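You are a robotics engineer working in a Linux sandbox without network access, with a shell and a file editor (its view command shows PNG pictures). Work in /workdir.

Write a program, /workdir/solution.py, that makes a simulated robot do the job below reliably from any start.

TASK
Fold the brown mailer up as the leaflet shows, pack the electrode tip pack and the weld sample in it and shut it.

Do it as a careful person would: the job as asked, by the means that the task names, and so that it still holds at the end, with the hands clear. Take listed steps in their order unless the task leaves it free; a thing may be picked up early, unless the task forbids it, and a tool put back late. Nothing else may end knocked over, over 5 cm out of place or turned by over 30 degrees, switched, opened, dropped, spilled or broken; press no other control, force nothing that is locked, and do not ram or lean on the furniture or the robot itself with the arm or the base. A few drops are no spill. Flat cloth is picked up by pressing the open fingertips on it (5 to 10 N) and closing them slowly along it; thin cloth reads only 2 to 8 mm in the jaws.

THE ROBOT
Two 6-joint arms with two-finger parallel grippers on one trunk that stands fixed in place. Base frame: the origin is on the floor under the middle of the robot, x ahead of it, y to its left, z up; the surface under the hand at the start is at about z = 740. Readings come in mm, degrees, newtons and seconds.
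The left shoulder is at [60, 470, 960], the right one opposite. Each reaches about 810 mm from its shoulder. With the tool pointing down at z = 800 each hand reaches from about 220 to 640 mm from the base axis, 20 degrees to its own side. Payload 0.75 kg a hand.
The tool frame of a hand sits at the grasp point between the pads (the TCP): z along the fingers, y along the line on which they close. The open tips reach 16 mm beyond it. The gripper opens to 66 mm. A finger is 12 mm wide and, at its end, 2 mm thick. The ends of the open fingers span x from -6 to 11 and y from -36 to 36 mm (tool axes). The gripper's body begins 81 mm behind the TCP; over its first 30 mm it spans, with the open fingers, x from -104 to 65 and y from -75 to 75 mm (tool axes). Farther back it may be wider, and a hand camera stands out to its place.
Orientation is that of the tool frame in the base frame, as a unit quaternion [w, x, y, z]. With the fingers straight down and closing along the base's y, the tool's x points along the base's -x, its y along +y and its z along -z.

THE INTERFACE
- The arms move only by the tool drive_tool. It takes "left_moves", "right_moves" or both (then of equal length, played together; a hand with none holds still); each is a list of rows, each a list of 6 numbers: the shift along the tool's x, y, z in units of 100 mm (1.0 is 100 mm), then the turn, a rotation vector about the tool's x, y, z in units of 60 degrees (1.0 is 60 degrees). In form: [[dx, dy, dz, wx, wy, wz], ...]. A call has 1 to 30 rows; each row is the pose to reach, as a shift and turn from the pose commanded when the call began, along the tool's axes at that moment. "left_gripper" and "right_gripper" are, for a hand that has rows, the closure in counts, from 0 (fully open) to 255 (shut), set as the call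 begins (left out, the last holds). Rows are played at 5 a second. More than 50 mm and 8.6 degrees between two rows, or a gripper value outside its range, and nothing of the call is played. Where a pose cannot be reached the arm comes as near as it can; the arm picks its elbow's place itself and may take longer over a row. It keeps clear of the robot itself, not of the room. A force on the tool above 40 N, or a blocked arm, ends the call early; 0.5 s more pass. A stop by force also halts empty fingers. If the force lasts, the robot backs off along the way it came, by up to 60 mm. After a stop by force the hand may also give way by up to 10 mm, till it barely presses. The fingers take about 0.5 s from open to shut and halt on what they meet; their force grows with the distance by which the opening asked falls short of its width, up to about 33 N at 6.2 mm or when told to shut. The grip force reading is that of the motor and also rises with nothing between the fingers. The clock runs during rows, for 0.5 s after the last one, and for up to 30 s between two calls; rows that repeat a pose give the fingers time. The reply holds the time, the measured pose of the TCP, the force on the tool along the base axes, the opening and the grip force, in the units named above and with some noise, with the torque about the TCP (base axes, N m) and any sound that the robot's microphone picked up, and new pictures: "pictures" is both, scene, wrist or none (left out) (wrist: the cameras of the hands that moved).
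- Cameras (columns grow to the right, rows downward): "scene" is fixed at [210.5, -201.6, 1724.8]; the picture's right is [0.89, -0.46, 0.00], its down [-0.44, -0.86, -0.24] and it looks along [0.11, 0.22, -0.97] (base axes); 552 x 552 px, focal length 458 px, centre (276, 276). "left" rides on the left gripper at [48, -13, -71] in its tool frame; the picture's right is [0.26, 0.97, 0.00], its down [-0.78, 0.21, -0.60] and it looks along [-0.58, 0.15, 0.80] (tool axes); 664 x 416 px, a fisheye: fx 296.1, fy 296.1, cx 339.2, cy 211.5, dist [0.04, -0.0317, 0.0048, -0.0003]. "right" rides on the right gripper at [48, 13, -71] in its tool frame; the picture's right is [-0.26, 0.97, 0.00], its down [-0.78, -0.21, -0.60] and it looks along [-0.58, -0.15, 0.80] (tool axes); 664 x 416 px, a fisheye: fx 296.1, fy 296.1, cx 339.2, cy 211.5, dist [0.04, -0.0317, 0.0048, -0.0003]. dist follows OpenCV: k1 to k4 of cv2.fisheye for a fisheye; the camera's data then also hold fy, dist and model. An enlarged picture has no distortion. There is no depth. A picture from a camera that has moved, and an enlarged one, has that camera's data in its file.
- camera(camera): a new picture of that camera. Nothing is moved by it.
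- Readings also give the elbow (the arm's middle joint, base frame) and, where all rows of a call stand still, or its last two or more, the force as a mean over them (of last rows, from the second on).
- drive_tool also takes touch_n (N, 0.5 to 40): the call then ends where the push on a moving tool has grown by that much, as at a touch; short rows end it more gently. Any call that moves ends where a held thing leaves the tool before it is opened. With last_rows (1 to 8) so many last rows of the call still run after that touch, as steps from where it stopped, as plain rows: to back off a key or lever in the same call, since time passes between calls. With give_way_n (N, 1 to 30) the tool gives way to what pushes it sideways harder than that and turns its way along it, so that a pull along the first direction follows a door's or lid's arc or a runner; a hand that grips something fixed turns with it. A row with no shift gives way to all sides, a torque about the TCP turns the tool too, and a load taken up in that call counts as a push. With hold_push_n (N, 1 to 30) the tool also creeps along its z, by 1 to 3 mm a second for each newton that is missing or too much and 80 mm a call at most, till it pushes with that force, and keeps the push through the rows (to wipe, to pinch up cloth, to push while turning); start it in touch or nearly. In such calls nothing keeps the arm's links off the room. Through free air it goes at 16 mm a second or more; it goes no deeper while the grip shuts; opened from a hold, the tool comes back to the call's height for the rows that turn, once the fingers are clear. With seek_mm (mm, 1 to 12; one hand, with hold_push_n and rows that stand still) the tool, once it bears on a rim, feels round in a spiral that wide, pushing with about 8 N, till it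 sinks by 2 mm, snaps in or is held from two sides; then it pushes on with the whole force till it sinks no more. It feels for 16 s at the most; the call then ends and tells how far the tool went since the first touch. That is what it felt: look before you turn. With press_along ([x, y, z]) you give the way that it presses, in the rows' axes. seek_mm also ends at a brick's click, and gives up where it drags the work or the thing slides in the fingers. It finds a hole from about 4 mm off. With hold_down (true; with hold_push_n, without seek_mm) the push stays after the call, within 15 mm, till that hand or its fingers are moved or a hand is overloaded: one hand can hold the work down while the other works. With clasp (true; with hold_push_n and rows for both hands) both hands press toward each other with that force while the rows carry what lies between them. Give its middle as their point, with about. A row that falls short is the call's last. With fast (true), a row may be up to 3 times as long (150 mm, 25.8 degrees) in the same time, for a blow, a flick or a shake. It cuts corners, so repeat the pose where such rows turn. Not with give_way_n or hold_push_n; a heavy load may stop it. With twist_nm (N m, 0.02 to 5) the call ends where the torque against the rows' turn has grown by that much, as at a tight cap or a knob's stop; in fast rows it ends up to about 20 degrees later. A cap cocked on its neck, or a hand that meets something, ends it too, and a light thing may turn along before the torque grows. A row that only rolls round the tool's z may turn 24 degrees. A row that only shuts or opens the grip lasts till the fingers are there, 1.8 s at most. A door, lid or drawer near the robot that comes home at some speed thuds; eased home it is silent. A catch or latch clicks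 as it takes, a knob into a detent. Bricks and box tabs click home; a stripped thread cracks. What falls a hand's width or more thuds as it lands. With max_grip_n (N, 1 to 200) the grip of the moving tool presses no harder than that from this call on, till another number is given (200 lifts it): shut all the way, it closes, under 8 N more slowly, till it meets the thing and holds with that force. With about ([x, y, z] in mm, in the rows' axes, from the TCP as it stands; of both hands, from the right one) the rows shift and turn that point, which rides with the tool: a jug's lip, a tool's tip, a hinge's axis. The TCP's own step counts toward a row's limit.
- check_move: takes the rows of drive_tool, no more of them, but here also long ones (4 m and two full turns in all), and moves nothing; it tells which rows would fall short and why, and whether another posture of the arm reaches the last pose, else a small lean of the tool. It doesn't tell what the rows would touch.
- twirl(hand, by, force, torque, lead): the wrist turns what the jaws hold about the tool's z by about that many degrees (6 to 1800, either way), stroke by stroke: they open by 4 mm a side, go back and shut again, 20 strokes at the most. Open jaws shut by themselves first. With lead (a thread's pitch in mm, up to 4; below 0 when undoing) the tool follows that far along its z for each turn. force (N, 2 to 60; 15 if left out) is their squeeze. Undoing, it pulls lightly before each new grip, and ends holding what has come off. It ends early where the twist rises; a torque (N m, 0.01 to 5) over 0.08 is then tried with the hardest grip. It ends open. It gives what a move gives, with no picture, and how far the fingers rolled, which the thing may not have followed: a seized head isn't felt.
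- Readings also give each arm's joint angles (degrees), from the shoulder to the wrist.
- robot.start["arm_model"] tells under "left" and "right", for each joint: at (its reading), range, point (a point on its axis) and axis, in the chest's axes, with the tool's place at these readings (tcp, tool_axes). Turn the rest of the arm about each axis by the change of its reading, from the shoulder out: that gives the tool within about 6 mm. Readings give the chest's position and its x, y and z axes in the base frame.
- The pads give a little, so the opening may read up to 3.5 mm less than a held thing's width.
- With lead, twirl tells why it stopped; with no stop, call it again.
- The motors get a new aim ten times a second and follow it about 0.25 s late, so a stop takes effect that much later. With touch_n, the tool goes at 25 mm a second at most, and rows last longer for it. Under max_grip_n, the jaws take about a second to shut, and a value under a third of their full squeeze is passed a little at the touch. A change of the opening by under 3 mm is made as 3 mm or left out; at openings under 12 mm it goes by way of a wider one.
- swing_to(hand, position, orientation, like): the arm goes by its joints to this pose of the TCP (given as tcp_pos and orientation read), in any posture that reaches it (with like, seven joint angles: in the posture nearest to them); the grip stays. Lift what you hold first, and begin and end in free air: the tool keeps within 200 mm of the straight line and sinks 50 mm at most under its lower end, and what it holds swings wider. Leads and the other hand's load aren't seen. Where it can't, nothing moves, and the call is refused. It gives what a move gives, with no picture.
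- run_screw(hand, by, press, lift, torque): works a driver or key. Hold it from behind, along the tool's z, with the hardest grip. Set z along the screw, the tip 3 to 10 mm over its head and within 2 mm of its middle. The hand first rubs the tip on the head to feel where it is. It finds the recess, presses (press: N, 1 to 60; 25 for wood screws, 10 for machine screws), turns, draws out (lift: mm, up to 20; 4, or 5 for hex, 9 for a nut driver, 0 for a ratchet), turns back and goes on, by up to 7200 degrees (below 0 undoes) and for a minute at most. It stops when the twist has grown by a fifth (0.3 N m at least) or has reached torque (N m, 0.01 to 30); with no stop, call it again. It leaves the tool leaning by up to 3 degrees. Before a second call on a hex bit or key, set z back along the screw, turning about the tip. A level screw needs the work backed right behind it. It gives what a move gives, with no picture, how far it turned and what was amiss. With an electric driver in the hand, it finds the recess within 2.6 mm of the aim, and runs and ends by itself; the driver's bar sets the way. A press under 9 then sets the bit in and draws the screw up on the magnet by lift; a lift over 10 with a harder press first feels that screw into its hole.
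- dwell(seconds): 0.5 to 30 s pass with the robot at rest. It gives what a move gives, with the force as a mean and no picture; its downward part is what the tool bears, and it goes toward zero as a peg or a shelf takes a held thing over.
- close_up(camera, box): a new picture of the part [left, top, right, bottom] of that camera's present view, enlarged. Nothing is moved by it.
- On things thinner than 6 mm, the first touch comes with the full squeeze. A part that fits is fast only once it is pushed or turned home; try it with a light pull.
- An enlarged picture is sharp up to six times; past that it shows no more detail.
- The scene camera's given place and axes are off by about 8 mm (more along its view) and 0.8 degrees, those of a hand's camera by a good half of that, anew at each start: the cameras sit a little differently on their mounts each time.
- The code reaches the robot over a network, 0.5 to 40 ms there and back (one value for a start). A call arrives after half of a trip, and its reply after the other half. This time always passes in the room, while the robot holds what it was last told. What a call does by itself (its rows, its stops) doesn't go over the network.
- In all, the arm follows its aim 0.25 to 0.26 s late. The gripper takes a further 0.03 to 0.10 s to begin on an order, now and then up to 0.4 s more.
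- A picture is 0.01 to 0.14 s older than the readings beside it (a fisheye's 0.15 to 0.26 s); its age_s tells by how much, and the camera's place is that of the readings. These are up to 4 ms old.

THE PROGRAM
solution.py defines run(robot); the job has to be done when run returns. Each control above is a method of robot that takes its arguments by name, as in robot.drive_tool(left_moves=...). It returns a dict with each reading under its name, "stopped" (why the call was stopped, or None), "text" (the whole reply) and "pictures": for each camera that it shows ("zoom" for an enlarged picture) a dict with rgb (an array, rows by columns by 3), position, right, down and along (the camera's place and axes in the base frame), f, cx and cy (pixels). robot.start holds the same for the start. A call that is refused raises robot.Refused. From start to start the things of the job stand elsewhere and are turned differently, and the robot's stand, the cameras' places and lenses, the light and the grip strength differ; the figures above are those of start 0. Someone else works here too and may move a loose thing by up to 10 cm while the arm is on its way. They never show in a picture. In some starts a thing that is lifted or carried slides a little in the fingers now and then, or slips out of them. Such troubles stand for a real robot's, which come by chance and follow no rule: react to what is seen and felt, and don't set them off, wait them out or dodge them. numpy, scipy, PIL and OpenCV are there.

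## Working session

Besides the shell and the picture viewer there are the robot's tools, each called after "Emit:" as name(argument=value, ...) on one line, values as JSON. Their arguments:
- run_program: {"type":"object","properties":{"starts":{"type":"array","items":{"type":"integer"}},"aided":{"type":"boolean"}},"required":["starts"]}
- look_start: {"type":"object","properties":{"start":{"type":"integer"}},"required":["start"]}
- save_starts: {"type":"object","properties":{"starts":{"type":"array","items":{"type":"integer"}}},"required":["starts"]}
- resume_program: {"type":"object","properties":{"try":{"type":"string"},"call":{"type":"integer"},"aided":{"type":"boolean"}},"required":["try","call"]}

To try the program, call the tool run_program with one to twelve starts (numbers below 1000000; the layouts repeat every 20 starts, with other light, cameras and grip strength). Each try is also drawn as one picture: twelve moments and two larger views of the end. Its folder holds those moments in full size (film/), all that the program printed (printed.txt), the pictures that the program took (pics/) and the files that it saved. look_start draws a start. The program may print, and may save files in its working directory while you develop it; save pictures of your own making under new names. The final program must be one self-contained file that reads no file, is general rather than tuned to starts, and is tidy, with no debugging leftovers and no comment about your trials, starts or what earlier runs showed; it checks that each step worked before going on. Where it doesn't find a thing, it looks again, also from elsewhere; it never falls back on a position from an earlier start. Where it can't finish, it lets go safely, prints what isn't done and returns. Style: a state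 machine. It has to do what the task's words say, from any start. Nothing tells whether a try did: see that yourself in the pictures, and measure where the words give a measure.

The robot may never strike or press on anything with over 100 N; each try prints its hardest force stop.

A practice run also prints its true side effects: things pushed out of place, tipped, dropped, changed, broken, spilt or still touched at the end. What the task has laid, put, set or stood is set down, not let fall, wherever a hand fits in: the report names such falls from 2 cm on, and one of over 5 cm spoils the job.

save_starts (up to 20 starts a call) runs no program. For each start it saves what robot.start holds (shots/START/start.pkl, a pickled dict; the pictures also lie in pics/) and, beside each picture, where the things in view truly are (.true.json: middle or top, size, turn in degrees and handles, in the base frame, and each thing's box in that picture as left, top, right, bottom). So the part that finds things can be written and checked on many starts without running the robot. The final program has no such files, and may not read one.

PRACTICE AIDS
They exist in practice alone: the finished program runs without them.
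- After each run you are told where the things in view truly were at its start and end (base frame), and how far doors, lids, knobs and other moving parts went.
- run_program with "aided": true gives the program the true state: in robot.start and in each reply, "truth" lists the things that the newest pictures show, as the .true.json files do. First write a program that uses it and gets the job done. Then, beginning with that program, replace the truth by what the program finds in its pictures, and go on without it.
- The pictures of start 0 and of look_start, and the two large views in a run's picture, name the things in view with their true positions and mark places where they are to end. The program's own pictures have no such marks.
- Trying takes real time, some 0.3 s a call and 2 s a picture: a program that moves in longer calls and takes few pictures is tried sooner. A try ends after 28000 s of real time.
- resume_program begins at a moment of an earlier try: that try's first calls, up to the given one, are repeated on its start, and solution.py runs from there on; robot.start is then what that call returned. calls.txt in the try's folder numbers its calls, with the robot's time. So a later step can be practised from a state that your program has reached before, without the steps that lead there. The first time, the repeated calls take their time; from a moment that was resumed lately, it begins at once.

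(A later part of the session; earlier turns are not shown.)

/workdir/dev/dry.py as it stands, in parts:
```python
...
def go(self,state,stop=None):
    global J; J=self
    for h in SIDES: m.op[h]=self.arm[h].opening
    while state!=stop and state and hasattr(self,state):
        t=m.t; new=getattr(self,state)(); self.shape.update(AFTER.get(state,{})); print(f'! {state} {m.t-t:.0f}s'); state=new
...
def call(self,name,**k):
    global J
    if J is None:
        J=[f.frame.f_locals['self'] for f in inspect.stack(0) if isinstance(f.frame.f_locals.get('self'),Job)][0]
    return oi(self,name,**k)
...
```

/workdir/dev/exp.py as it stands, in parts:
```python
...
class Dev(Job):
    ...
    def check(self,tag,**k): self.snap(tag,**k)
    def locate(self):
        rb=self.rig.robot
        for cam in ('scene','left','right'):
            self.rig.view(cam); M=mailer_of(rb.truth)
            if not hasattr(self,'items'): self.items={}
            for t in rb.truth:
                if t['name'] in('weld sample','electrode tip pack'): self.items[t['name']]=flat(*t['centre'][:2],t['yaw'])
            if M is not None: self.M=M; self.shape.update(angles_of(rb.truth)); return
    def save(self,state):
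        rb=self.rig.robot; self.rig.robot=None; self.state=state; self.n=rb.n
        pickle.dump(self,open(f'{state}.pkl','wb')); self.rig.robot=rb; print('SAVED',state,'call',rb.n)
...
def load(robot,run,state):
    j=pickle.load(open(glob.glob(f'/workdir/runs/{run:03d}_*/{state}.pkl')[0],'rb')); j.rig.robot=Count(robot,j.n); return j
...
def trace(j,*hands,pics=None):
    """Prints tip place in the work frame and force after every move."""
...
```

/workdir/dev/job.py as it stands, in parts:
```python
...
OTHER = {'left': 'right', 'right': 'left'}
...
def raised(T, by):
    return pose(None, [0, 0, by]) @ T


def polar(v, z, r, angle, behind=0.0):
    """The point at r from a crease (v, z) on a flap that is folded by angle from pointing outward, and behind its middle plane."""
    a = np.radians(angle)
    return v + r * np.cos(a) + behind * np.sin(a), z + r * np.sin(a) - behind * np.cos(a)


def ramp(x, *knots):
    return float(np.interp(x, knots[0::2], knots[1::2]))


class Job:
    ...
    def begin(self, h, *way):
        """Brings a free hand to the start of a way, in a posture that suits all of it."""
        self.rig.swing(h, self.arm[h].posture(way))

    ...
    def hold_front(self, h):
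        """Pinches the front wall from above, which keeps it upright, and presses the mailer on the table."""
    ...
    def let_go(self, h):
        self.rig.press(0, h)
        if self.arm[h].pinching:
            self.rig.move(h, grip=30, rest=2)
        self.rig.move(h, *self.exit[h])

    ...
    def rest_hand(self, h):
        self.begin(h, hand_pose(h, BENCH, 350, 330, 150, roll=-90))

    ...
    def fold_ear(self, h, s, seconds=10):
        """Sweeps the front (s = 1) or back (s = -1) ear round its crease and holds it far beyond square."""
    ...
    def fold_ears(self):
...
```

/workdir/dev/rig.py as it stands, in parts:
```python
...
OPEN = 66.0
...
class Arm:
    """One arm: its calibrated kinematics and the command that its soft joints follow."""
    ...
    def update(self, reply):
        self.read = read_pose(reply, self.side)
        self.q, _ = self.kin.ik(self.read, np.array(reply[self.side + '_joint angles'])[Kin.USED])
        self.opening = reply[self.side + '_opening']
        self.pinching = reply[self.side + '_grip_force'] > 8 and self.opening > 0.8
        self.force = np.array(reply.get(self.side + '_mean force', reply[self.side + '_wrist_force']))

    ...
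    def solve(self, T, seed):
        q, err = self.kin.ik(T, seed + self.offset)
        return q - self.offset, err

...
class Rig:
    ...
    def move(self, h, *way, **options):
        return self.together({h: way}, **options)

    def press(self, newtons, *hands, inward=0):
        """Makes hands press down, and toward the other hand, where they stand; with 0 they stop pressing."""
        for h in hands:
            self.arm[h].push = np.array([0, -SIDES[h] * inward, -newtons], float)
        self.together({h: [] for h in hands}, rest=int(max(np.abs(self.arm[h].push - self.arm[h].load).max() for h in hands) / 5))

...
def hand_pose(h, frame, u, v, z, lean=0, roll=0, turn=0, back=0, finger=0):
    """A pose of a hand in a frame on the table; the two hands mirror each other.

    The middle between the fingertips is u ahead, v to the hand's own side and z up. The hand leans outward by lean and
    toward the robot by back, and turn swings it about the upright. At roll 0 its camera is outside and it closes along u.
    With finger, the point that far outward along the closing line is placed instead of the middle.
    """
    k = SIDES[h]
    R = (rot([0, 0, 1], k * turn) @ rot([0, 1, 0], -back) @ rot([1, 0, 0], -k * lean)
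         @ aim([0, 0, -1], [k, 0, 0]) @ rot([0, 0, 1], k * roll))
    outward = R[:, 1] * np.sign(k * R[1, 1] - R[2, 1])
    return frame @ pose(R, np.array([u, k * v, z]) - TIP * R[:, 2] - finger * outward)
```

```bash
cd /workdir; cat dev/job.py; cat dev/exp.py; cat solution.py
```

```text
from rig import *

# ---------------------------------------------------------------- the job

BENCH = pose(None, [0, 0, TABLE])
OTHER = {'left': 'right', 'right': 'left'}
WORK_X = 380.0
CORNERS = np.array([(x, y, 0) for *_, outline in PANELS.values() for x, y in outline])
SPOTS = np.array([(x, y, 0) for x in (-180, -115, -55, 0, 55, 115, 180) for y in (-25, 0, 25)]
                 + [(x, y, 0) for x in (-50, 0, 50) for y in (-72, 75, 125, 170, 215)])


def yaw_of(T):
    return np.degrees(np.arctan2(T[1, 0], T[0, 0]))


def wrap(angle, period=360):
    return (angle + period / 2) % period - period / 2


def flat(x, y, yaw, z=TABLE):
    return pose(rot([0, 0, 1], yaw), [x, y, z])


def raised(T, by):
    return pose(None, [0, 0, by]) @ T


def polar(v, z, r, angle, behind=0.0):
    """The point at r from a crease (v, z) on a flap that is folded by angle from pointing outward, and behind its middle plane."""
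    a = np.radians(angle)
    return v + r * np.cos(a) + behind * np.sin(a), z + r * np.sin(a) - behind * np.cos(a)


def ramp(x, *knots):
    return float(np.interp(x, knots[0::2], knots[1::2]))


class Job:
    def __init__(self, robot):
        self.rig = Rig(robot)
        self.arm = self.rig.arm
        self.M = None
        self.shape = {}

    # ------------------------------------------------------------ moves

    def at(self, h, u, v, z, *args, **kwargs):
        """A hand pose in the mailer's frame, turned by quarters so that u points away from the robot."""
        quarter = 90 * round(yaw_of(self.M) / 90)
        return hand_pose(h, self.M @ pose(rot([0, 0, 1], -quarter)), u, v, z, *args, **kwargs)

    def begin(self, h, *way):
        """Brings a free hand to the start of a way, in a posture that suits all of it."""
        self.rig.swing(h, self.arm[h].posture(way))

    def hold_flat(self, h, u, v, lean=35, turn=0, grip=25, near=False):
        """Presses two fingertips on a panel that lies on the table."""
        at = lambda out, z: self.at(h, u, v + out, z, lean, turn=turn)
        self.exit[h] = [at(0, 12), at(0, 20) @ pose(None, [0, 0, -130])]
        if near:
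            self.rig.press(0, h)
            self.rig.move(h, raised(self.arm[h].goal, 18), step=8)
        else:
            self.begin(h, at(50, 120), at(0, 6), at(-75, 6) if turn == 0 else at(0, 60))
        self.rig.move(h, at(0, 60 if turn else 24), at(0, 18), grip=grip)
        self.rig.move(h, at(0, 6), step=4)
        self.rig.press(14, h, inward=3)

    def hold_front(self, h):
        """Pinches the front wall from above, which keeps it upright, and presses the mailer on the table."""
        at = lambda v, z: self.at(h, -46.5, v, z, 35)
        self.exit[h] = [at(40, 75), at(110, 130)]
        self.begin(h, at(110, 130), at(36, 36))
        self.rig.move(h, at(40, 75), grip=40)
        self.rig.move(h, at(36, 36), step=12)
        self.rig.move(h, grip=0, rest=4)
        self.rig.press(8, h)

    def let_go(self, h):
        self.rig.press(0, h)
        if self.arm[h].pinching:
            self.rig.move(h, grip=30, rest=2)
        self.rig.move(h, *self.exit[h])

    def lag(self, h):
        """How far outward and upward of their goal the fingertips have come to rest."""
        arm = self.arm[h]
        _, y, z = apply(arm.T, [0, 0, TIP]) - apply(arm.goal, [0, 0, TIP])
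        return SIDES[h] * y, z

    def lift_edge(self, h, u, edge, crease, angle):
        """Raises a panel off the table: a fingertip bears on its cut edge and takes it round the crease."""
        at = lambda v, z: self.at(h, u, v, z, 8, -90, finger=23)
        reach = edge - crease
        self.begin(h, at(edge + 8, 110), at(edge - 10, 0), at(crease + 30, 45), at(edge + 30, 110))
        self.rig.move(h, at(edge + 8, 10), grip=46)
        self.rig.move(h, at(edge + 8, -3), step=3)
        floor = self.lag(h)[1] - 3
        self.rig.move(h, at(edge + 6, floor - 1), at(edge - 6, floor - 1), step=3, rest=1)
        crease += self.lag(h)[0] - 6
        self.rig.move(h, *(at(*polar(crease, floor - 1, reach - 6, a)) for a in (2, 4, 6)), step=3)
        self.rig.move(h, *(at(*polar(crease, floor - 1, reach - 6, a)) for a in range(8, angle + 1, 4)), step=6)
        self.rig.move(h, at(*polar(crease, 0, reach + 14, angle)), at(edge + 30, 110), step=14)

    def slide(self, goal):
        """Slides the flat blank toward a goal under both hands, as far as they reach in one stroke."""
        path = [self.M, *between(self.M, goal, count(self.M, goal, 12, 5))]
        farthest = lambda T: apply(T, CORNERS)[:, 0].max()
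        room = max(farthest(self.M), 585)
        path = [pose(None, [min(room - farthest(T), 0), 0, 0]) @ T for T in path]
        tracks = np.array([apply(T, SPOTS) for T in path]) - [0, 0, TABLE]
        for n in range(len(path), 1, -1):
            x, y = tracks[:n, :, 0], tracks[:n, :, 1]
            strain = {h: (np.maximum(np.hypot(x - 60, y - 470 * k) - 520, 0) + 4 * np.maximum(310 - x, x - 480).clip(0)).max(0)
                      for h, k in SIDES.items()}
            apart = (y[:, :, None] - y[:, None, :]).min(0)
            cost = strain['left'][:, None] + strain['right'] + np.abs(apart - 170)
            cost[(apart < 100) | (strain['left'][:, None] > 150) | (strain['right'] > 150)] = np.inf
            if np.isfinite(cost.min()):
                break
        else:
            raise Trouble('the hands do not reach the blank')
        spots = dict(zip(SIDES, np.unravel_index(cost.argmin(), cost.shape)))
        ways = {h: [hand_pose(h, BENCH, p[0], SIDES[h] * p[1], 6, 40) for p in tracks[:n, i]] for h, i in spots.items()}
        for h, way in ways.items():
            self.begin(h, raised(way[0], 90), *way)
        self.rig.together({h: [raised(way[0], 12)] for h, way in ways.items()}, grip=0)
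        self.rig.together({h: way[:1] for h, way in ways.items()}, step=4)
        self.rig.press(7, *SIDES)
        self.rig.together({h: way[1:] for h, way in ways.items()}, rest=2)
        self.rig.press(0, *SIDES)
        self.rig.together({h: [raised(way[-1], 90)] for h, way in ways.items()})
        self.M = path[n - 1]

    def rest_hand(self, h):
        self.begin(h, hand_pose(h, BENCH, 350, 330, 150, roll=-90))

    def grasp_way(self, h, item, roll):
        return hand_pose('left', item, 0, 0, 3, roll=roll)

    def park(self, h, name):
        item = self.items[name]
        goal = flat(400, SIDES[h] * 385, 90)
        goal = flat(*goal[:2, 3], yaw_of(item) + wrap(90 - yaw_of(item), 180))
        for roll in (90, -90):
            grasp = hand_pose('left', np.eye(4), 0, 0, 4, roll=roll)
            A, B = item @ grasp, goal @ grasp
            try:
                self.begin(h, raised(A, 100), A, B, raised(B, 100))
                break
            except Trouble:
                pass
        self.rig.move(h, raised(A, 25), grip=OPEN)
        self.rig.move(h, A, step=8)
        self.rig.move(h, grip=0, max_grip_n=20, rest=5)
        self.rig.move(h, raised(A, 10), raised(B, 10), B, step=14)
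        self.rig.move(h, grip=OPEN, max_grip_n=200, rest=2)
        self.rig.move(h, raised(B, 100))

    # ------------------------------------------------------------ states

    def clear(self):
        self.exit = {}
        self.locate()
        self.park('left', 'weld sample')
        self.park('right', 'electrode tip pack')
        return 'turn_sideways'

    def turn_sideways(self):
        self.locate()
        self.lid_hand = 'left' if abs(wrap(yaw_of(self.M))) <= 95 else 'right'
        k = SIDES[self.lid_hand]
        goal = flat(WORK_X - 20, -60 * k, 90 - 90 * k)
        for _ in range(5):
            self.slide(goal)
            self.locate()
            if np.all(np.array(gap(self.M, goal)) < [18, 7]):
                return 'break_back'
        raise Trouble('the blank does not follow the hands')

    def break_back(self):
        h = OTHER[self.lid_hand]
        self.locate()
        self.hold_flat(OTHER[h], 28, 64)
        self.locate()
        self.lift_edge(h, 28, 104.3, -46.5, 36)
        return 'raise_front'

    def raise_front(self):
        h = OTHER[self.lid_hand]
        at = lambda v, z, finger: self.at(h, 28, v, z, 52, -90, finger=finger)
        arc = lambda a, r: at(*polar(46.5, CARD / 2, r, a, 3), 20)
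        self.begin(h, at(150, 110, 33), at(96, 4, 33), arc(90, 40), arc(155, 40))
        self.rig.move(h, at(125, 25, 33), at(112, 4, 33), grip=OPEN)
        self.rig.move(h, at(92, 4, 33), step=8)
        tilt = [at(*polar(-46.5, 4, 136, a), 33) for a in range(0, 31, 6)]
        self.rig.move(h, *tilt[1:], *tilt[-2:0:-1], at(94, 4, 33), step=15)
        self.check('tilt')
        self.hold_flat(OTHER[h], 28, -8, near=True)
        self.check('under')
        self.rig.move(h, arc(10, 47), grip=40, step=6)
        self.rig.move(h, *(arc(a, ramp(a, 10, 47, 45, 42)) for a in range(15, 96, 10)), *(arc(a, 44) for a in (75, 55, 35)), step=9)
        self.check('half')
        self.hold_flat(OTHER[h], 28, 30, near=True)
        self.rig.move(h, *(arc(a, 42) for a in range(45, 166, 10)), step=9, rest=3)
        self.rig.call('dwell', seconds=15)
        self.check('over')
        self.rig.move(h, *(arc(a, 42) for a in range(145, 60, -10)), at(130, 110, 20), step=14)
        self.let_go(OTHER[h])
        return 'raise_back'

    def raise_back(self):
        h = self.lid_hand
        self.locate()
        self.hold_flat(OTHER[h], 139, 18, lean=51, turn=-14, grip=0)
        self.locate()
        at = lambda v, z, lean=50: self.at(h, ramp(v, 110, 55, 170, 32), v, z, lean)
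        radius = lambda a: ramp(a, 5, 184, 15, 178, 20, 168, 25, 142, 30, 110, 35, 95, 45, 88, 130, 85, 150, 72)
        lean = lambda a: ramp(a, 5, 50, 10, 58, 20, 76, 25, 82, 30, 79, 45, 68, 90, 55, 160, 35)
        arc = lambda a: at(*polar(46.5, CARD / 2, radius(a), a, 6), lean(a))
        over = [arc(a) for a in range(5, 161, 5)]
        self.begin(h, at(290, 110), at(255, 10), *over)
        self.rig.move(h, at(255, 10), grip=0)
        self.rig.move(h, *over, step=12, rest=3)
        self.rig.call('dwell', seconds=15)
        self.check('over')
        self.rig.move(h, *over[:9:-2], at(200, 150), step=14)
        self.let_go(OTHER[h])
        return 'turn_front'

    def turn_front(self):
        h = OTHER[self.lid_hand]
        self.locate()
        goal = flat(WORK_X, 0, -90)
        grasp = hand_pose(h, pose(rot([0, 0, 1], 90)), -46.5, 35, 36)
        way = [T @ grasp for T in (self.M, *between(self.M, goal, 8))]
        self.begin(h, raised(way[0], 90), *way, raised(way[-1], 90))
        self.rig.move(h, raised(way[0], 35), grip=44)
        self.rig.move(h, way[0], step=12)
        self.rig.move(h, grip=0, rest=4)
        self.rig.move(h, *way[1:], step=12, turn=4, rest=2)
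        self.rig.move(h, grip=36, rest=2)
        self.rig.move(h, raised(way[-1], 90))
        self.M = goal
        self.rest_hand(h)
        return 'fold_ears'

    def fold_ear(self, h, s, seconds=10):
        """Sweeps the front (s = 1) or back (s = -1) ear round its crease and holds it far beyond square."""
        def at(e, z=14, out=0):
            v, across = polar(79.9, -46.5, 31 + out, e, ramp(e, 0, 5, 90, 7, 160, 2))
            return self.at(h, s * across, v, z, 52, turn=s * ramp(e, 0, 22, 70, 0, 150, -20))
        sweep = [at(e) for e in range(-30, 166, 15)]
        self.begin(h, at(-30, 90, 60), *sweep)
        self.rig.move(h, at(-30, 20, 25), grip=0)
        self.rig.move(h, *sweep, step=8, rest=2)
        self.rig.call('dwell', seconds=seconds)
        self.check('over')
        self.rig.move(h, *sweep[:6:-1], at(60, 30, 50), at(60, 90, 70), step=12)
        self.check('ear')

    def fold_ears(self):
        times = [2, 5, 10, 20]
        for h in SIDES:
            self.locate()
            self.hold_front(OTHER[h])
            self.locate()
            for s in (1, -1):
                self.fold_ear(h, s, times.pop(0))
            self.let_go(OTHER[h])
        return 'roll_sides'
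"""Development harness: checkpoints, truth, contact sheets."""
from job import *
import pickle,os,glob,cv2
np.set_printoptions(precision=1,suppress=True,linewidth=200)
class Count:
    def __init__(s,robot,n): s._r=robot; s.n=n; s.start=robot.start; s.Refused=robot.Refused; s.truth=None; s.t=0
    def __getattr__(s,k):
        f=getattr(s._r,k)
        def g(**a):
            s.n+=1; r=f(**a); s.truth=r.get('truth') or s.truth; s.t=r.get('time',s.t); s.reply=r; return r
        return g
PICS=[]
def sheet():
    rows=[[]]
    for im in PICS[-15:]:
        if sum(i.shape[1] for i in rows[-1])+im.shape[1]>1750: rows.append([])
        rows[-1].append(im)
    rows=[np.hstack(r) for r in rows]; W=max(r.shape[1] for r in rows)
    cv2.imwrite('/workdir/view/a.png',np.vstack([np.pad(r,((0,0),(0,W-r.shape[1]),(0,0))) for r in rows]))
SHORT={'front wall':'front','back wall':'back','tuck flap':'tuck','lid':'lid'}
for s,t in (('left','L'),('right','R')):
    for a,b in (('front ear','fear'),('back ear','bear'),('lid wing','wing'),('outer wall','outer'),('wall top','top'),('inner wall','inner')): SHORT[f'{s} {a}']=b+t
def angles_of(tr): return {SHORT[t['name'][13:]]:t['now'] for t in tr or [] if 'now' in t}
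def mailer_of(tr):
    m=[t for t in tr or [] if t['name']=='brown mailer']
    if not m: return None
    m=m[0]; c=np.array(m['centre']); yaw=m['yaw']; num=den=0; A=angles_of(tr)
    for t in tr:
        n=SHORT.get(t['name'][13:])
        if n and abs(m['tilt'])<1:
            F=panel_frames(A)
            if n[:-1] in('outer','top','inner') and all(abs(A.get(p+n[-1],99))<60 for p in ('outer',)) or n in('lid','tuck') and abs(A.get('back',99))<20:
                a={'L':180,'R':0}.get(n[-1],90); v=(np.array(t['centre'])-c)[:2]; w=v@v
                num+=w*wrap(np.degrees(np.arctan2(v[1],v[0]))-a-yaw); den+=w
    return flat(c[0],c[1],yaw+(np.clip(num/den,-.5,.5) if den else 0))
class Dev(Job):
    SEE=()
    def snap(self,tag,cam='scene',size=190,at=(0,10,50)):
        rb=self.rig.robot
        if cam=='scene':
            v=View(rb.start['pictures']['scene']) if not hasattr(self,'scene') else self.scene
            p=apply(self.M,at); u=v.project(p); r=size*v.f[0]/np.linalg.norm(p-v.T[:3,3]); H,W=v.rgb.shape[:2]
            u=np.clip(u,r,[W-r,H-r]); v=self.rig.view('scene',[u[0]-r,u[1]-r,u[0]+r,u[1]+r])
        else: v=self.rig.view(cam)
        A=angles_of(rb.truth); m=[t for t in rb.truth or [] if t['name']=='brown mailer']
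        print(f'[{rb.n} {rb.t:.0f}s] {tag}',*(f"{t['centre']} {t['yaw']:.0f} t{t['tilt']}" for t in m),*(f'{n}={a:.0f}' for n,a in sorted(A.items()) if abs(a)>1.5),*self.rig.heard); self.rig.heard=[]
        im=(255*(v.rgb[...,::-1]/255.)**.75).astype(np.uint8); im=cv2.resize(im,(int(im.shape[1]*350/im.shape[0]),350),interpolation=cv2.INTER_AREA)
        cv2.putText(im,tag,(5,18),0,.6,(0,255,255),2); PICS.append(im); sheet()
    def check(self,tag,**k): self.snap(tag,**k)
    def locate(self):
        rb=self.rig.robot
        for cam in ('scene','left','right'):
            self.rig.view(cam); M=mailer_of(rb.truth)
            if not hasattr(self,'items'): self.items={}
            for t in rb.truth:
                if t['name'] in('weld sample','electrode tip pack'): self.items[t['name']]=flat(*t['centre'][:2],t['yaw'])
            if M is not None: self.M=M; self.shape.update(angles_of(rb.truth)); return
    def save(self,state):
        rb=self.rig.robot; self.rig.robot=None; self.state=state; self.n=rb.n
        pickle.dump(self,open(f'{state}.pkl','wb')); self.rig.robot=rb; print('SAVED',state,'call',rb.n)
    def go(self,state,stop=None):
        while state!=stop and state and hasattr(self,state):
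            new=getattr(self,state)(); self.snap('after '+state); state=new; self.save(state)
def load(robot,run,state):
    j=pickle.load(open(glob.glob(f'/workdir/runs/{run:03d}_*/{state}.pkl')[0],'rb')); j.rig.robot=Count(robot,j.n); return j
def fresh(robot,n=0,start=None):
    j=Dev(Count(robot,n))
    if start is not None: j.scene=View(pickle.load(open(f'/workdir/shots/{start}/start.pkl','rb'))['pictures']['scene'])
    return j
def trace(j,*hands,pics=None):
    """Prints tip place in the work frame and force after every move."""
    op=Rig.play
    def play(self,goals,**k):
        try: return op(self,goals,**k)
        finally:
            F=inv(j.M@pose(rot([0,0,1],-90*round(yaw_of(j.M)/90)))); out=[]
            for h in hands:
                a=self.arm[h]; p=apply(F@a.T,[0,0,TIP]); out.append(f"{h[0]} {p.round().astype(int)} e{(p-apply(F@a.goal,[0,0,TIP])).round().astype(int)} F{a.force.round().astype(int)} o{a.opening:.0f}")
            print(self.robot.n,*out)
            if pics and self.robot.n>=pics[0] and any(h in goals for h in pics[1]):
                for c in pics[2]: j.snap(str(self.robot.n),*c)
    Rig.play=play
import sys; sys.path.insert(0,'/workdir/dev')
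from exp import *
def run(robot):
    j=load(robot,27,'turn_front')
    j.go('turn_front')
```

```bash
cd /workdir; cat dev/dry.py
```

```text
"""Runs solution.py against ideal arms without physics and reports reach and clearances: python3 dry.py [start]"""
import sys,pickle,runpy,os,json,inspect
sys.path.insert(0,'/workdir/dev')
from exp import *
import exp
from scipy.spatial import cKDTree
n=int(sys.argv[1]) if len(sys.argv)>1 else 1
def box(x,y,d,s=9):
    g=[np.linspace(a,b,max(2,int(abs(b-a)/s)+1)) for a,b in (x,y,d)]; P=np.stack(np.meshgrid(*g,indexing='ij'),-1)
    m=np.ones(P.shape[:3],bool); m[1:-1,1:-1,1:-1]=0; return P[m]
def hand(h,op):
    k=SIDES[h]; F=[]
    for d in range(0,90,6):
        for x in np.linspace(ramp(d,0,-6,50,-24,66,-30,75,-22),ramp(d,0,6,50,14,66,24,75,16),5):
            for y in (ramp(d,0,0,68,6.5),ramp(d,0,2.5,50,23,70,26)): F+=[(x,op/2+y,d),(x,-op/2-y,d)]
    d4=np.array([(-118+a*.9+b*.42,y,137+a*.42-b*.9) for a in np.linspace(0,45,6) for b in np.linspace(0,28,4) for y in np.linspace(-24,24,5)])
    parts={'finger':np.array(F),'rail':np.r_[box((-24,16),(-76,76),(89,116)),box((16,28),(-76,76),(106,116))],'cam':np.r_[box((44,62),(-13*k-10,-13*k+10),(87,111)),box((16,44),(-13*k-4,-13*k+4),(98,106))],
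           'd405':np.r_[d4,box((-70,-39),(-12,12),(128,150))],'wrist':np.r_[box((-39,8),(-18,18),(116,150)),box((-42,25),(-32,32),(150,235),14)]}
    return {n:np.c_[P[:,:2],TIP-P[:,2]] for n,P in parts.items()}
def panel_points():
    out={}
    for n,(_,_,_,poly) in PANELS.items():
        c=np.array(poly,'f4'); lo,hi=c.min(0),c.max(0)
        G=[(x,y) for x in np.linspace(lo[0],hi[0],int((hi[0]-lo[0])/3)+2) for y in np.linspace(lo[1],hi[1],int((hi[1]-lo[1])/3)+2) if cv2.pointPolygonTest(c,(float(x),float(y)),True)>-.5]
        out[n]=cKDTree(np.c_[G,np.full(len(G),CARD/2)])
    return out
PP=panel_points()
class Mock:
    class Refused(Exception): pass
    def __init__(s):
        s.start=pickle.load(open(f'/workdir/shots/{n}/start.pkl','rb')); s.start['truth']=json.load(open(f'/workdir/shots/{n}/pics/000_scene.true.json'))['things']
        s.t=0; s.op={h:66 for h in SIDES}; s.want={}; s.goals={}; s.both=False
    def rep(s):
        r=dict(s.start); r['pictures']=dict(r['pictures'],zoom=r['pictures']['scene']); r['time']=s.t; r['text']=''
        for h in SIDES:
            a=J.arm[h]; q=s.want.get(h,a.q); T=a.kin.fk(q)
            r[h+'_tcp_pos']=T[:3,3].tolist(); r[h+'_orientation']=Rot.from_matrix(T[:3,:3]).as_quat(scalar_first=True).tolist(); r[h+'_joint angles']=np.insert(q,2,0).tolist(); r[h+'_opening']=s.op[h]
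        return r
    def drive_tool(s,**k):
        s.both='left_moves' in k and 'right_moves' in k
        for h in SIDES:
            if h+'_moves' in k:
                Ts=[np.eye(4)]+[pose(from_rotvec(np.array(r[3:])*60),np.array(r[:3])*100) for r in k[h+'_moves']]
                for A,B in zip(Ts,Ts[1:]):
                    d,a=gap(A,B)
                    if d>50 or a>8.6: print('! ROW TOO LONG',where(),h,d,a)
                n_=len(Ts)
                if h+'_gripper' in k: s.op[h]=66*(1-k[h+'_gripper']/255)
                clearance(h,s.goals[h],s.op[h])
        s.t+=n_*.2+.3
        return s.rep()
    def swing_to(s,hand,like,**k):
        a=J.arm[hand]; q=np.array(like)[Kin.USED]+a.sag; s.t+=1+np.abs(q-a.q).max()/60
        clearance(hand,list(np.linspace(a.q,q,int(np.abs(q-a.q).max()/6)+2)),s.op[hand],'~'); s.want[hand]=q; return s.rep()
    def camera(s,**k): return s.rep()
    close_up=camera
    def dwell(s,seconds): s.t+=seconds; return s.rep()
def where():
    st=[f.function for f in inspect.stack(0) if f.filename.endswith(('job.py','solution.py')) and f.function not in('<lambda>','run','begin')]
    return '/'.join(st[::-1][:2])
LOG={}
def clearance(h,goals,op,mark=''):
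    a=J.arm[h]; w=where()+' '+h[0]; L=LOG.setdefault(w,{}); o=OTHER[h]
    other=cKDTree(np.vstack(list(hand(o,m.op[o]).values())))
    FR={n:inv(J.M@T) for n,T in panel_frames(J.shape).items() if abs(T[2,2])<.98} if J.M is not None else {}
    def note(k,d,lim):
        if d<lim: L[mark+k]=min(L.get(mark+k,99),d)
    for i,q in enumerate(goals):
        To=inv(J.arm[o].kin.fk(m.goals[o][i]+J.arm[o].offset) if m.both and not mark else J.arm[o].goal)
        T=a.kin.fk(q+a.offset); note('J5',abs(q[4]),16 if not mark else -1)
        for p,P in hand(h,op).items():
            P=apply(T,P)
            if p!='finger' or mark: note(p+'-table',P[:,2].min()-740,25 if mark else 18)
            note(p+'-plate',np.linalg.norm(np.c_[np.maximum(P[:,0]-185,0),np.maximum(P[:,2]-825,0)],axis=1).min(),30)
            note(p+'-easel',(600+.45*(P[:,2]-740)-P[:,0]).min(),15); note('hands',other.query(apply(To,P),distance_upper_bound=50)[0].min(),40)
            for nm,F in FR.items():
                if p!='finger' or mark or nm[:4] in('wing','lid','tuck'): note(p+'-'+nm,PP[nm].query(apply(F,P),distance_upper_bound=20)[0].min(),12)
m=Mock(); J=None
oc=Arm.commands
def cm(self,qs): m.want[self.side]=qs[-1]; m.goals[self.side]=qs; return oc(self,qs)
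Arm.commands=cm
AFTER={'turn_sideways':{},'break_back':{'back':14},'raise_front':{'front':85},'raise_back':{'back':82},'turn_front':{'back':88,'front':88},'fold_ears':{n:90 for n in ('fearL','fearR','bearL','bearR')}}
exec(open('/workdir/dev/after.py').read())
og=Dev.go
def go(self,state,stop=None):
    global J; J=self
    for h in SIDES: m.op[h]=self.arm[h].opening
    while state!=stop and state and hasattr(self,state):
        t=m.t; new=getattr(self,state)(); self.shape.update(AFTER.get(state,{})); print(f'! {state} {m.t-t:.0f}s'); state=new
Dev.go=go
ol=Dev.locate
def loc(self):
    if self.M is None: ol(self)
Dev.locate=loc; Dev.snap=lambda *a,**k:None; Dev.save=lambda *a:None
oi=Rig.call
def call(self,name,**k):
    global J
    if J is None:
        J=[f.frame.f_locals['self'] for f in inspect.stack(0) if isinstance(f.frame.f_locals.get('self'),Job)][0]
    return oi(self,name,**k)
Rig.call=call
os.makedirs('/tmp/dry',exist_ok=True); os.chdir('/tmp/dry')
import io,contextlib
buf=io.StringIO()
try:
    with contextlib.redirect_stdout(buf): runpy.run_path('/workdir/solution.py')['run'](m)
finally:
    print(' '.join(l for l in buf.getvalue().split('\n') if l.startswith('!')))
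    for w,L in LOG.items():
        if L: print(w+':',*(f'{k}={d:.0f}' for k,d in L.items()))
```

```bash
cd /workdir; python3 - <<'E'
import re
s=open('dev/job.py').read()
a=s.index('    def fold_ear(self'); b=s.index('    def fold_ears(self')
s=s[:a]+'''    def fold_ear(self, h, s, seconds=0):
        """One finger sweeps the front (s = 1) or back (s = -1) ear round its crease; then the jaws pinch it flat on its wall."""
        lean, z, depth = (50, 24, 56) if s == 1 else (64, 35, 62)
        at = lambda v, across, up=0: self.at(h, s * (across - 22), v, z + up, lean)
        sweep = [at(*polar(79.9, -46.5, 29, e, 5)) for e in range(-30, 121, 15)] + [at(depth, -23.5)]
        self.begin(h, at(190, -66, 70), *sweep, at(150, -20, 70))
        self.rig.move(h, at(140, -66, 5), grip=44)
        self.rig.move(h, *sweep, step=9)
        self.rig.move(h, grip=0, rest=4)
        if seconds: self.rig.call('dwell', seconds=seconds)
        self.check('over')
        self.rig.move(h, grip=50, rest=2)
        self.rig.move(h, at(125, -20), at(190, -20, 70), step=14)
        self.shape[('fear' if s == 1 else 'bear') + h[0].upper()] = 95
        self.check('ear')

'''+s[b:]
s=s.replace('times = [2, 5, 10, 20]','times = [0, 0, 4, 4]')
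open('dev/job.py','w').write(s)
d=open('dev/dry.py').read()
d=d.replace("st=[f.function for f","st=[f.function+str(f.frame.f_locals.get('s','')) for f")
open('dev/dry.py','w').write(d)
E
cat dev/after.py; python3 dev/dry.py 1
```

```text
! turn_front 16s ! fold_ears 78s
fold_ears-1/fold_ear-1 l: cam-table=17 finger-lid=4 finger-wingL=0
fold_ears-1/fold_ear-1 r: cam-table=17 finger-lid=4 finger-wingR=1
```

Emit:
resume_program(try="027_start1", call=132, aided=true)

```text
start 1: the program ran to its end; ended at 309 s after 65 calls; force stops 0; side effects: none; picture: runs/028_start1/film.png
truly, at the start (base frame, mm): brown mailer middle [335.0, -42.0, 741.0], turned -93.0 degrees; electrode tip pack middle [312.0, -290.0, 748.0], turned -22.0 degrees; brown mailer inside top [339.0, -42.0, 743.0], turned -93.0 degrees; weld sample middle [484.0, 195.0, 748.0], turned 118.0 degrees; brown mailer right back ear middle [404.0, -145.0, 741.0], turned to 0.0 degrees (shut 90.0, open 0.0); brown mailer right inner wall middle [327.0, -218.0, 741.0], turned to -0.0 degrees (shut 90.0, open 0.0); brown mailer right wall top middle [328.0, -187.0, 741.0], turned to -0.0 degrees (shut 90.0, open 0.0); brown mailer right lid wing middle [480.0, -142.0, 741.0], turned to 0.0 degrees (shut 90.0, open 0.0); brown mailer right outer wall middle [330.0, -154.0, 741.0], turned to -0.0 degrees (shut 90.0, open 0.0); brown mailer back wall middle [411.0, -45.0, 741.0], turned to -0.0 degrees (shut 90.0, open 0.0); brown mailer lid middle [484.0, -49.0, 741.0], turned to -0.0 degrees (shut 90.0, open 0.0); brown mailer right front ear middle [257.0, -138.0, 741.0], turned to -0.0 degrees (shut 90.0, open 0.0); brown mailer tuck flap middle [554.0, -52.0, 741.0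], turned to -0.0 degrees (shut 90.0, open 0.0); brown mailer left front ear middle [266.0, 61.0, 741.0], turned to -0.0 degrees (shut 90.0, open 0.0); brown mailer left outer wall middle [340.0, 71.0, 741.0], turned to -0.0 degrees (shut 90.0, open 0.0); brown mailer left wall top middle [342.0, 103.0, 741.0], turned to -0.0 degrees (shut 90.0, open 0.0)
truly, at the end (base frame, mm): brown mailer middle [386.0, 5.0, 741.0], turned -89.0 degrees; electrode tip pack middle [402.0, -347.0, 748.0], turned -90.0 degrees; brown mailer inside top [390.0, 5.0, 743.0], turned -89.0 degrees; weld sample middle [399.0, 348.0, 748.0], turned 90.0 degrees; brown mailer right lid wing middle [448.0, -86.0, 843.0], turned to 0.6 degrees (shut 90.0, open 0.0); brown mailer left lid wing middle [443.0, 99.0, 843.0], turned to 0.1 degrees (shut 90.0, open 0.0); brown mailer left front ear middle [350.0, 84.0, 773.0], turned to 91.5 degrees (shut 90.0, open 0.0); brown mailer right inner wall middle [390.0, -171.0, 742.0], turned to 0.2 degrees (shut 90.0, open 0.0); brown mailer right wall top middle [389.0, -140.0, 742.0], turned to 0.2 degrees (shut 90.0, open 0.0); brown mailer left back ear middle [414.0, 85.0, 771.0], turned to 92.3 degrees (shut 90.0, open 0.0); brown mailer right outer wall middle [388.0, -107.0, 742.0], turned to 0.1 degrees (shut 90.0, open 0.0); brown mailer left outer wall middle [383.0, 118.0, 742.0], turned to 0.2 degrees (shut 90.0, open 0.0); brown mailer left wall top middle [382.0, 150.0, 742.0], turned to 0.2 degrees (shut 90.0, open 0.0); brown mailer right back ear middle [418.0, -70.0, 771.0], turned to 100.9 degrees (shut 90.0, open 0.0); brown mailer left inner wall middle [381.0, 181.0, 742.0], turned to -0.0 degrees (shut 90.0, open 0.0); brown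 mailer front wall middle [332.0, 4.0, 769.0], turned to 75.0 degrees (shut 90.0, open 0.0)
truly, parts that move: brown mailer right back ear turns from 90 (shut) to 0 (open) degrees: 0 at the start, -16.1 to 172 on the way, 100.9 at the end; brown mailer right inner wall turns from 90 (shut) to 0 (open) degrees: -0 at the start, -0 to 0.3 on the way, 0.2 at the end; brown mailer right wall top turns from 90 (shut) to 0 (open) degrees: -0 at the start, -0 to 0.9 on the way, 0.2 at the end; brown mailer right lid wing turns from 90 (shut) to 0 (open) degrees: 0 at the start, -1.1 to 0.6 on the way, 0.6 at the end; brown mailer right outer wall turns from 90 (shut) to 0 (open) degrees: -0 at the start, -0.3 to 0.3 on the way, 0.1 at the end; brown mailer back wall turns from 90 (shut) to 0 (open) degrees: -0 at the start, -0 to 143.6 on the way, 82.3 at the end; brown mailer lid turns from 90 (shut) to 0 (open) degrees: -0 at the start, -0 to 5.3 on the way, 0.4 at the end; brown mailer right front ear turns from 90 (shut) to 0 (open) degrees: -0 at the start, -7.2 to 172 on the way, 100.9 at the end
[142 227s] after turn_front [381.0, 4.0, 741.0] -89 t0 back=78 bearL=-4 fearL=-7 front=75
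SAVED fold_ears call 142
[154 243s] over [382.0, 1.0, 742.0] -89 t0 back=77 bearL=-4 bearR=-4 fearL=172 fearR=-7 front=89
[157 247s] ear [381.0, 0.0, 741.0] -89 t0 back=77 bearR=-4 fearL=92 fearR=-7 front=89
[162 255s] over [381.0, 0.0, 742.0] -89 t0 back=88 bearL=172 bearR=-4 fearL=92 fearR=-7 front=90
[165 260s] ear [381.0, 0.0, 741.0] -89 t0 back=82 bearR=-4 fearL=92 fearR=-7 front=89
[181 284s] over [384.0, 7.0, 742.0] -88 t0 back=79 bearL=92 bearR=-4 fearL=92 fearR=172 front=89
[184 288s] ear [384.0, 7.0, 742.0] -89 t0 back=79 bearL=92 fearL=92 fearR=101 front=89
[190 301s] over [384.0, 8.0, 741.0] -89 t0 back=88 bearL=92 bearR=172 fearL=92 fearR=101 front=89
[193 305s] ear [383.0, 8.0, 742.0] -89 t0 back=83 bearL=92 fearL=92 fearR=101 front=89
[197 309s] after fold_ears [386.0, 5.0, 741.0] -89 t0 bearL=92 bearR=101 fearL=92 front=75
SAVED roll_sides call 197
```

View /workdir/view/a.png

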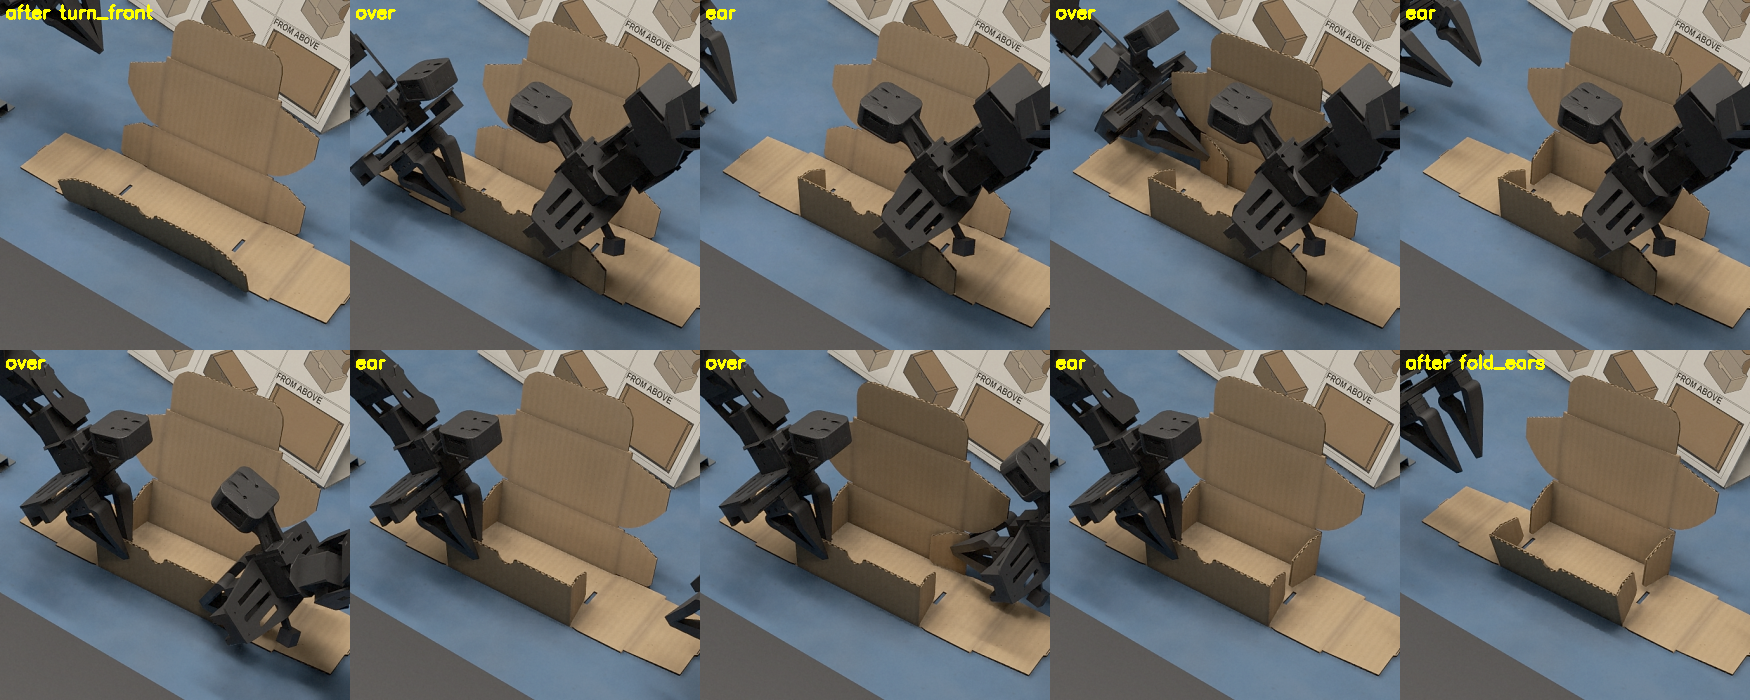

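```bash
cd /workdir; python3 - <<'E'
s=open('dev/job.py').read()
s=s.replace("def fold_ear(self, h, s, seconds=0):","def fold_ear(self, h, s):").replace("        if seconds: self.rig.call('dwell', seconds=seconds)\n        self.check('over')\n","").replace("        times = [0, 0, 4, 4]\n","").replace(", times.pop(0))",")").replace("        self.check('ear')\n","")
s=s.replace("""        self.rig.move(h, grip=0, rest=4)
        self.rig.move(h, grip=50, rest=2)""","""        self.rig.move(h, grip=0, rest=8)
        self.rig.move(h, grip=50, rest=2)""")
s+='''
    def raise_side(self, h):
        """The holding hand lifts the mailer's front so that a finger gets under the side flap and bends it up."""
        low = lambda v, z: self.at(h, -25, v, z, 52, -90, finger=33)
        arc = lambda a: low(*polar(83.2, CARD / 2, ramp(a, 5, 96, 45, 78), a, 3))
        self.begin(h, low(270, 110), low(180, 4), arc(45), arc(90), arc(35), low(230, 70))
        self.rig.move(h, low(240, 25), low(222, 4), grip=OPEN)
        held = self.arm[OTHER[h]].goal
        self.rig.press(0, OTHER[h])
        self.rig.move(OTHER[h], raised(held, 25), step=8, rest=1)
        self.check('lift')
        self.rig.move(h, low(182, 4), step=8)
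        self.rig.move(OTHER[h], held, step=8)
        self.rig.press(8, OTHER[h])
        self.check('under')
        self.rig.move(h, *(arc(a) for a in range(10, 91, 10)), step=9, rest=4)
        self.check('up')
        self.rig.move(h, *(arc(a) for a in range(80, 29, -10)), low(240, 70), step=14)
        self.check('free')

    def roll_side(self, h):
        """One finger rolls the inner wall over the ears while the other backs the outer wall; then the jaws press the tab home."""
        upper = lambda v, z, lean: self.at(h, -16, v, z, lean, -90, finger=-23)
        lower = lambda z, lean, opening: self.at(h, -16, 85.5, z, lean, -90, finger=opening / 2)
        over = [upper(*polar(83.2, CARD / 2, 97, a, 3), 55) for a in range(30, 91, 15)]
        over += [upper(60, 87, 50), lower(43, 36, 46), lower(37, 22, 46), lower(34, 12, 46)]
        self.begin(h, upper(225, 100, 55), *over, lower(28, 2, 10), lower(130, 10, 10))
        self.rig.move(h, upper(205, 65, 55), grip=46)
        self.rig.move(h, *over[:6], step=9)
        self.check('b45')
        self.rig.move(h, *over[6:], step=7, turn=4)
        self.check('b113')
        for z, lean, opening in ((31, 6, 36), (28, 3, 26), (27, 2, 17)):
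            self.rig.move(h, lower(z, lean, opening), grip=opening, rest=1)
            self.check(f'o{opening}')
        self.rig.move(h, lower(27, 2, 9), grip=0, rest=4)
        self.check('shut')
        self.rig.move(h, grip=26, rest=2)
        self.rig.move(h, lower(80, 2, 9), lower(130, 10, 10))
        self.check('rolled')

    def roll_sides(self):
        for h in ('right', 'left'):
            self.locate()
            self.hold_front(OTHER[h])
            self.locate()
            self.save('held_' + h)
            self.raise_side(h)
            self.save('raised_' + h)
            self.roll_side(h)
            self.rest_hand(h)
            self.let_go(OTHER[h])
            self.shape.update({n + h[0].upper(): 90 for n in ('outer', 'top', 'inner')})
            return 'stop'
        return 'pack'
'''
open('dev/job.py','w').write(s)
E
cat > solution.py <<'E'
import sys; sys.path.insert(0,'/workdir/dev')
from exp import *
def run(robot):
    j=load(robot,28,'roll_sides')
    trace(j,'right')
    j.go('roll_sides')
E
python3 dev/dry.py 1
```

```text
! roll_sides 46s
roll_sides/roll_side r: rail-table=17 d405-tuck=1 hands=22 d405-lid=1 d405-wingR=8
```

```bash
cd /workdir; python3 - <<'E'
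s=open('dev/job.py').read()
s=s.replace("v, z, lean, -90, finger=-23","v, z, lean, 90, finger=-23").replace("85.5, z, lean, -90,","85.5, z, lean, 90,").replace("self.at(h, -25, v, z, 52, -90, finger=33)","self.at(h, -25, v, z, 52, 90, finger=33)")
s=s.replace("for a in range(30, 91, 15)]","for a in (34, 45, 60, 75, 90)]").replace("upper(205, 65, 55)","upper(200, 75, 55)")
open('dev/job.py','w').write(s)
E
python3 dev/dry.py 1
```

```text
Traceback (most recent call last):
  File "/workdir/dev/dry.py", line 106, in <module>
    with contextlib.redirect_stdout(buf): runpy.run_path('/workdir/solution.py')['run'](m)
                                          ~~~~~~~~~~~~~~~~~~~~~~~~~~~~~~~~~~~~~~~~~~~~~^^^
  File "/workdir/solution.py", line 6, in run
    j.go('roll_sides')
    ~~~~^^^^^^^^^^^^^^
  File "/workdir/dev/dry.py", line 89, in go
    t=m.t; new=getattr(self,state)(); self.shape.update(AFTER.get(state,{})); print(f'! {state} {m.t-t:.0f}s'); state=new
               ~~~~~~~~~~~~~~~~~~~^^
  File "/workdir/dev/job.py", line 320, in roll_sides
    self.roll_side(h)
    ~~~~~~~~~~~~~~^^^
  File "/workdir/dev/job.py", line 297, in roll_side
    self.begin(h, upper(225, 100, 55), *over, lower(28, 2, 10), lower(130, 10, 10))
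    ~~~~~~~~~~^^^^^^^^^^^^^^^^^^^^^^^^^^^^^^^^^^^^^^^^^^^^^^^^^^^^^^^^^^^^^^^^^^^^^
  File "/workdir/dev/job.py", line 55, in begin
    self.rig.swing(h, self.arm[h].posture(way))
                      ~~~~~~~~~~~~~~~~~~~^^^^^
  File "/workdir/dev/rig.py", line 84, in posture
    raise Trouble(f'the {self.side} hand cannot follow the way from {way[0][:3, 3].round()}')
rig.Trouble: the right hand cannot follow the way from [ 375. -246.  830.]
```

```bash
cd /workdir; cat > /tmp/t.py <<'E'
import sys; sys.path.insert(0,'/workdir/dev')
from exp import *
j=pickle.load(open('/workdir/runs/028_start1/roll_sides.pkl','rb'))
a=j.arm['right']; print(a.kin.range)
for roll in (-90,90):
  for lean in (55,36,22,12,2):
    T=j.at('right',-16,85,35,lean,roll); out=[]
    for w in Arm.WRISTS:
        q,e=a.solve(T,np.r_[50,30,90,w])
        if e<.5 and not any(abs(q-o).max()<3 for o in out): out.append(q)
    print(roll,lean,T[:3,0].round(1),*[o.round() for o in out])
E
python3 /tmp/t.py
```

```text
[[-175.  175.]
 [-104.   70.]
 [   2.  178.]
 [-175.  175.]
 [-105.  126.]
 [-175.  175.]]
-90 55 [-1. -0. -0.] [ 35.  38. 113.  98.  43. -56.] [ 35.  38. 113. -82. -45. 123.]
-90 36 [-1. -0. -0.] [ 40.  33. 106.  62.  30. -16.] [  40.   33.  106. -118.  -33.  164.]
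-90 22 [-1. -0. -0.] [45. 34. 98. 28. 35. 19.] [  45.   34.   98. -152.  -37. -161.]
-90 12 [-1. -0. -0.] [48. 36. 91. 12. 44. 36.] [  48.   36.   91. -168.  -46. -144.]
-90 2 [-1. -0. -0.] [51. 40. 82.  1. 55. 45.]
90 55 [ 1.  0. -0.] [ 35.  38. 113.  98.  43. 123.] [ 35.  38. 113. -82. -45. -57.]
90 36 [ 1.  0. -0.] [ 40.  33. 106.  62.  30. 164.] [  40.   33.  106. -118.  -32.  -16.]
90 22 [ 1.  0. -0.] [  45.   34.   98.   28.   35. -161.] [  45.   34.   98. -152.  -37.   19.]
90 12 [ 1.  0. -0.] [  48.   36.   91.   11.   44. -144.] [  48.   36.   91. -169.  -46.   36.]
90 2 [ 1.  0. -0.] [  51.   40.   82.    1.   55. -135.]
```

```bash
cd /workdir; python3 - <<'E'
s=open('dev/rig.py').read()
s=s.replace("rot([0, 1, 0], -back) @ rot([1, 0, 0], -k * lean)","rot([1, 0, 0], -k * lean) @ rot([0, 1, 0], -back)")
open('dev/rig.py','w').write(s)
s=open('dev/job.py').read()
s=s.replace("self.at(h, -25, v, z, 52, 90, finger=33)","self.at(h, -25, v, z, 52, -90, finger=33)")
s=s.replace("""        upper = lambda v, z, lean: self.at(h, -16, v, z, lean, 90, finger=-23)
        lower = lambda z, lean, opening: self.at(h, -16, 85.5, z, lean, 90, finger=opening / 2)
""","""        at = lambda v, z, lean, finger: self.at(h, -8, v, z, lean, -90, back=ramp(lean, 10, 28, 50, 0), finger=finger)
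        upper = lambda v, z, lean: at(v, z, lean, -23)
        lower = lambda z, lean, opening: at(85.5, z, lean, opening / 2)
""")
open('dev/job.py','w').write(s)
E
python3 dev/dry.py 1
```

```text
! roll_sides 47s
roll_sides/roll_side r: J5=13 hands=22
roll_sides/rest_hand r: ~hands=36
```

```bash
cd /workdir; cat > /tmp/t.py <<'E'
import sys; sys.path.insert(0,'/workdir/dev')
from exp import *
j=pickle.load(open('/workdir/runs/028_start1/roll_sides.pkl','rb'))
a=j.arm['right']
for lean in (50,36,28,22,16,12,6,2):
    out=[]
    for back in (0,10,20,28):
        T=j.at('right',-8,75,35,lean,-90,back=back); q,e=a.solve(T,np.r_[50,30,90,0,60,0]); out.append(q[3:].round())
    print(lean,*out)
E
python3 /tmp/t.py
```

```text
50 [ 90.  38. -46.] [113.  30. -65.] [144.  29. -91.] [ 168.   32. -109.]
36 [ 59.  31. -13.] [ 74.  17. -26.] [128.   8. -75.] [ 10. -15.  46.]
28 [39. 32.  8.] [38. 18. 11.] [17.  4. 35.] [-109.    7.  163.]
22 [26. 36. 21.] [18. 23. 31.] [-12.  12.  63.] [-65.  11. 118.]
16 [16. 41. 31.] [ 5. 29. 43.] [-19.  20.  68.] [-50.  19. 101.]
12 [11. 46. 36.] [-0. 34. 48.] [-21.  26.  70.] [-45.  24.  95.]
6 [ 5. 52. 42.] [-6. 42. 53.] [-23.  34.  70.] [-41.  32.  89.]
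2 [ 1. 57. 46.] [-9. 47. 55.] [-24.  40.  70.] [-39.  37.  86.]
```

```bash
cd /workdir; sed -i 's/back=ramp(lean, 10, 28, 50, 0)/back=ramp(lean, 8, 28, 28, 0)/; s/lower(43, 36, 46), lower(37, 22, 46)/lower(43, 36, 46), lower(39, 28, 46)/' dev/job.py; python3 dev/dry.py 1
```

```text
! roll_sides 46s
roll_sides/roll_side r: hands=22
roll_sides/rest_hand r: ~hands=36
```

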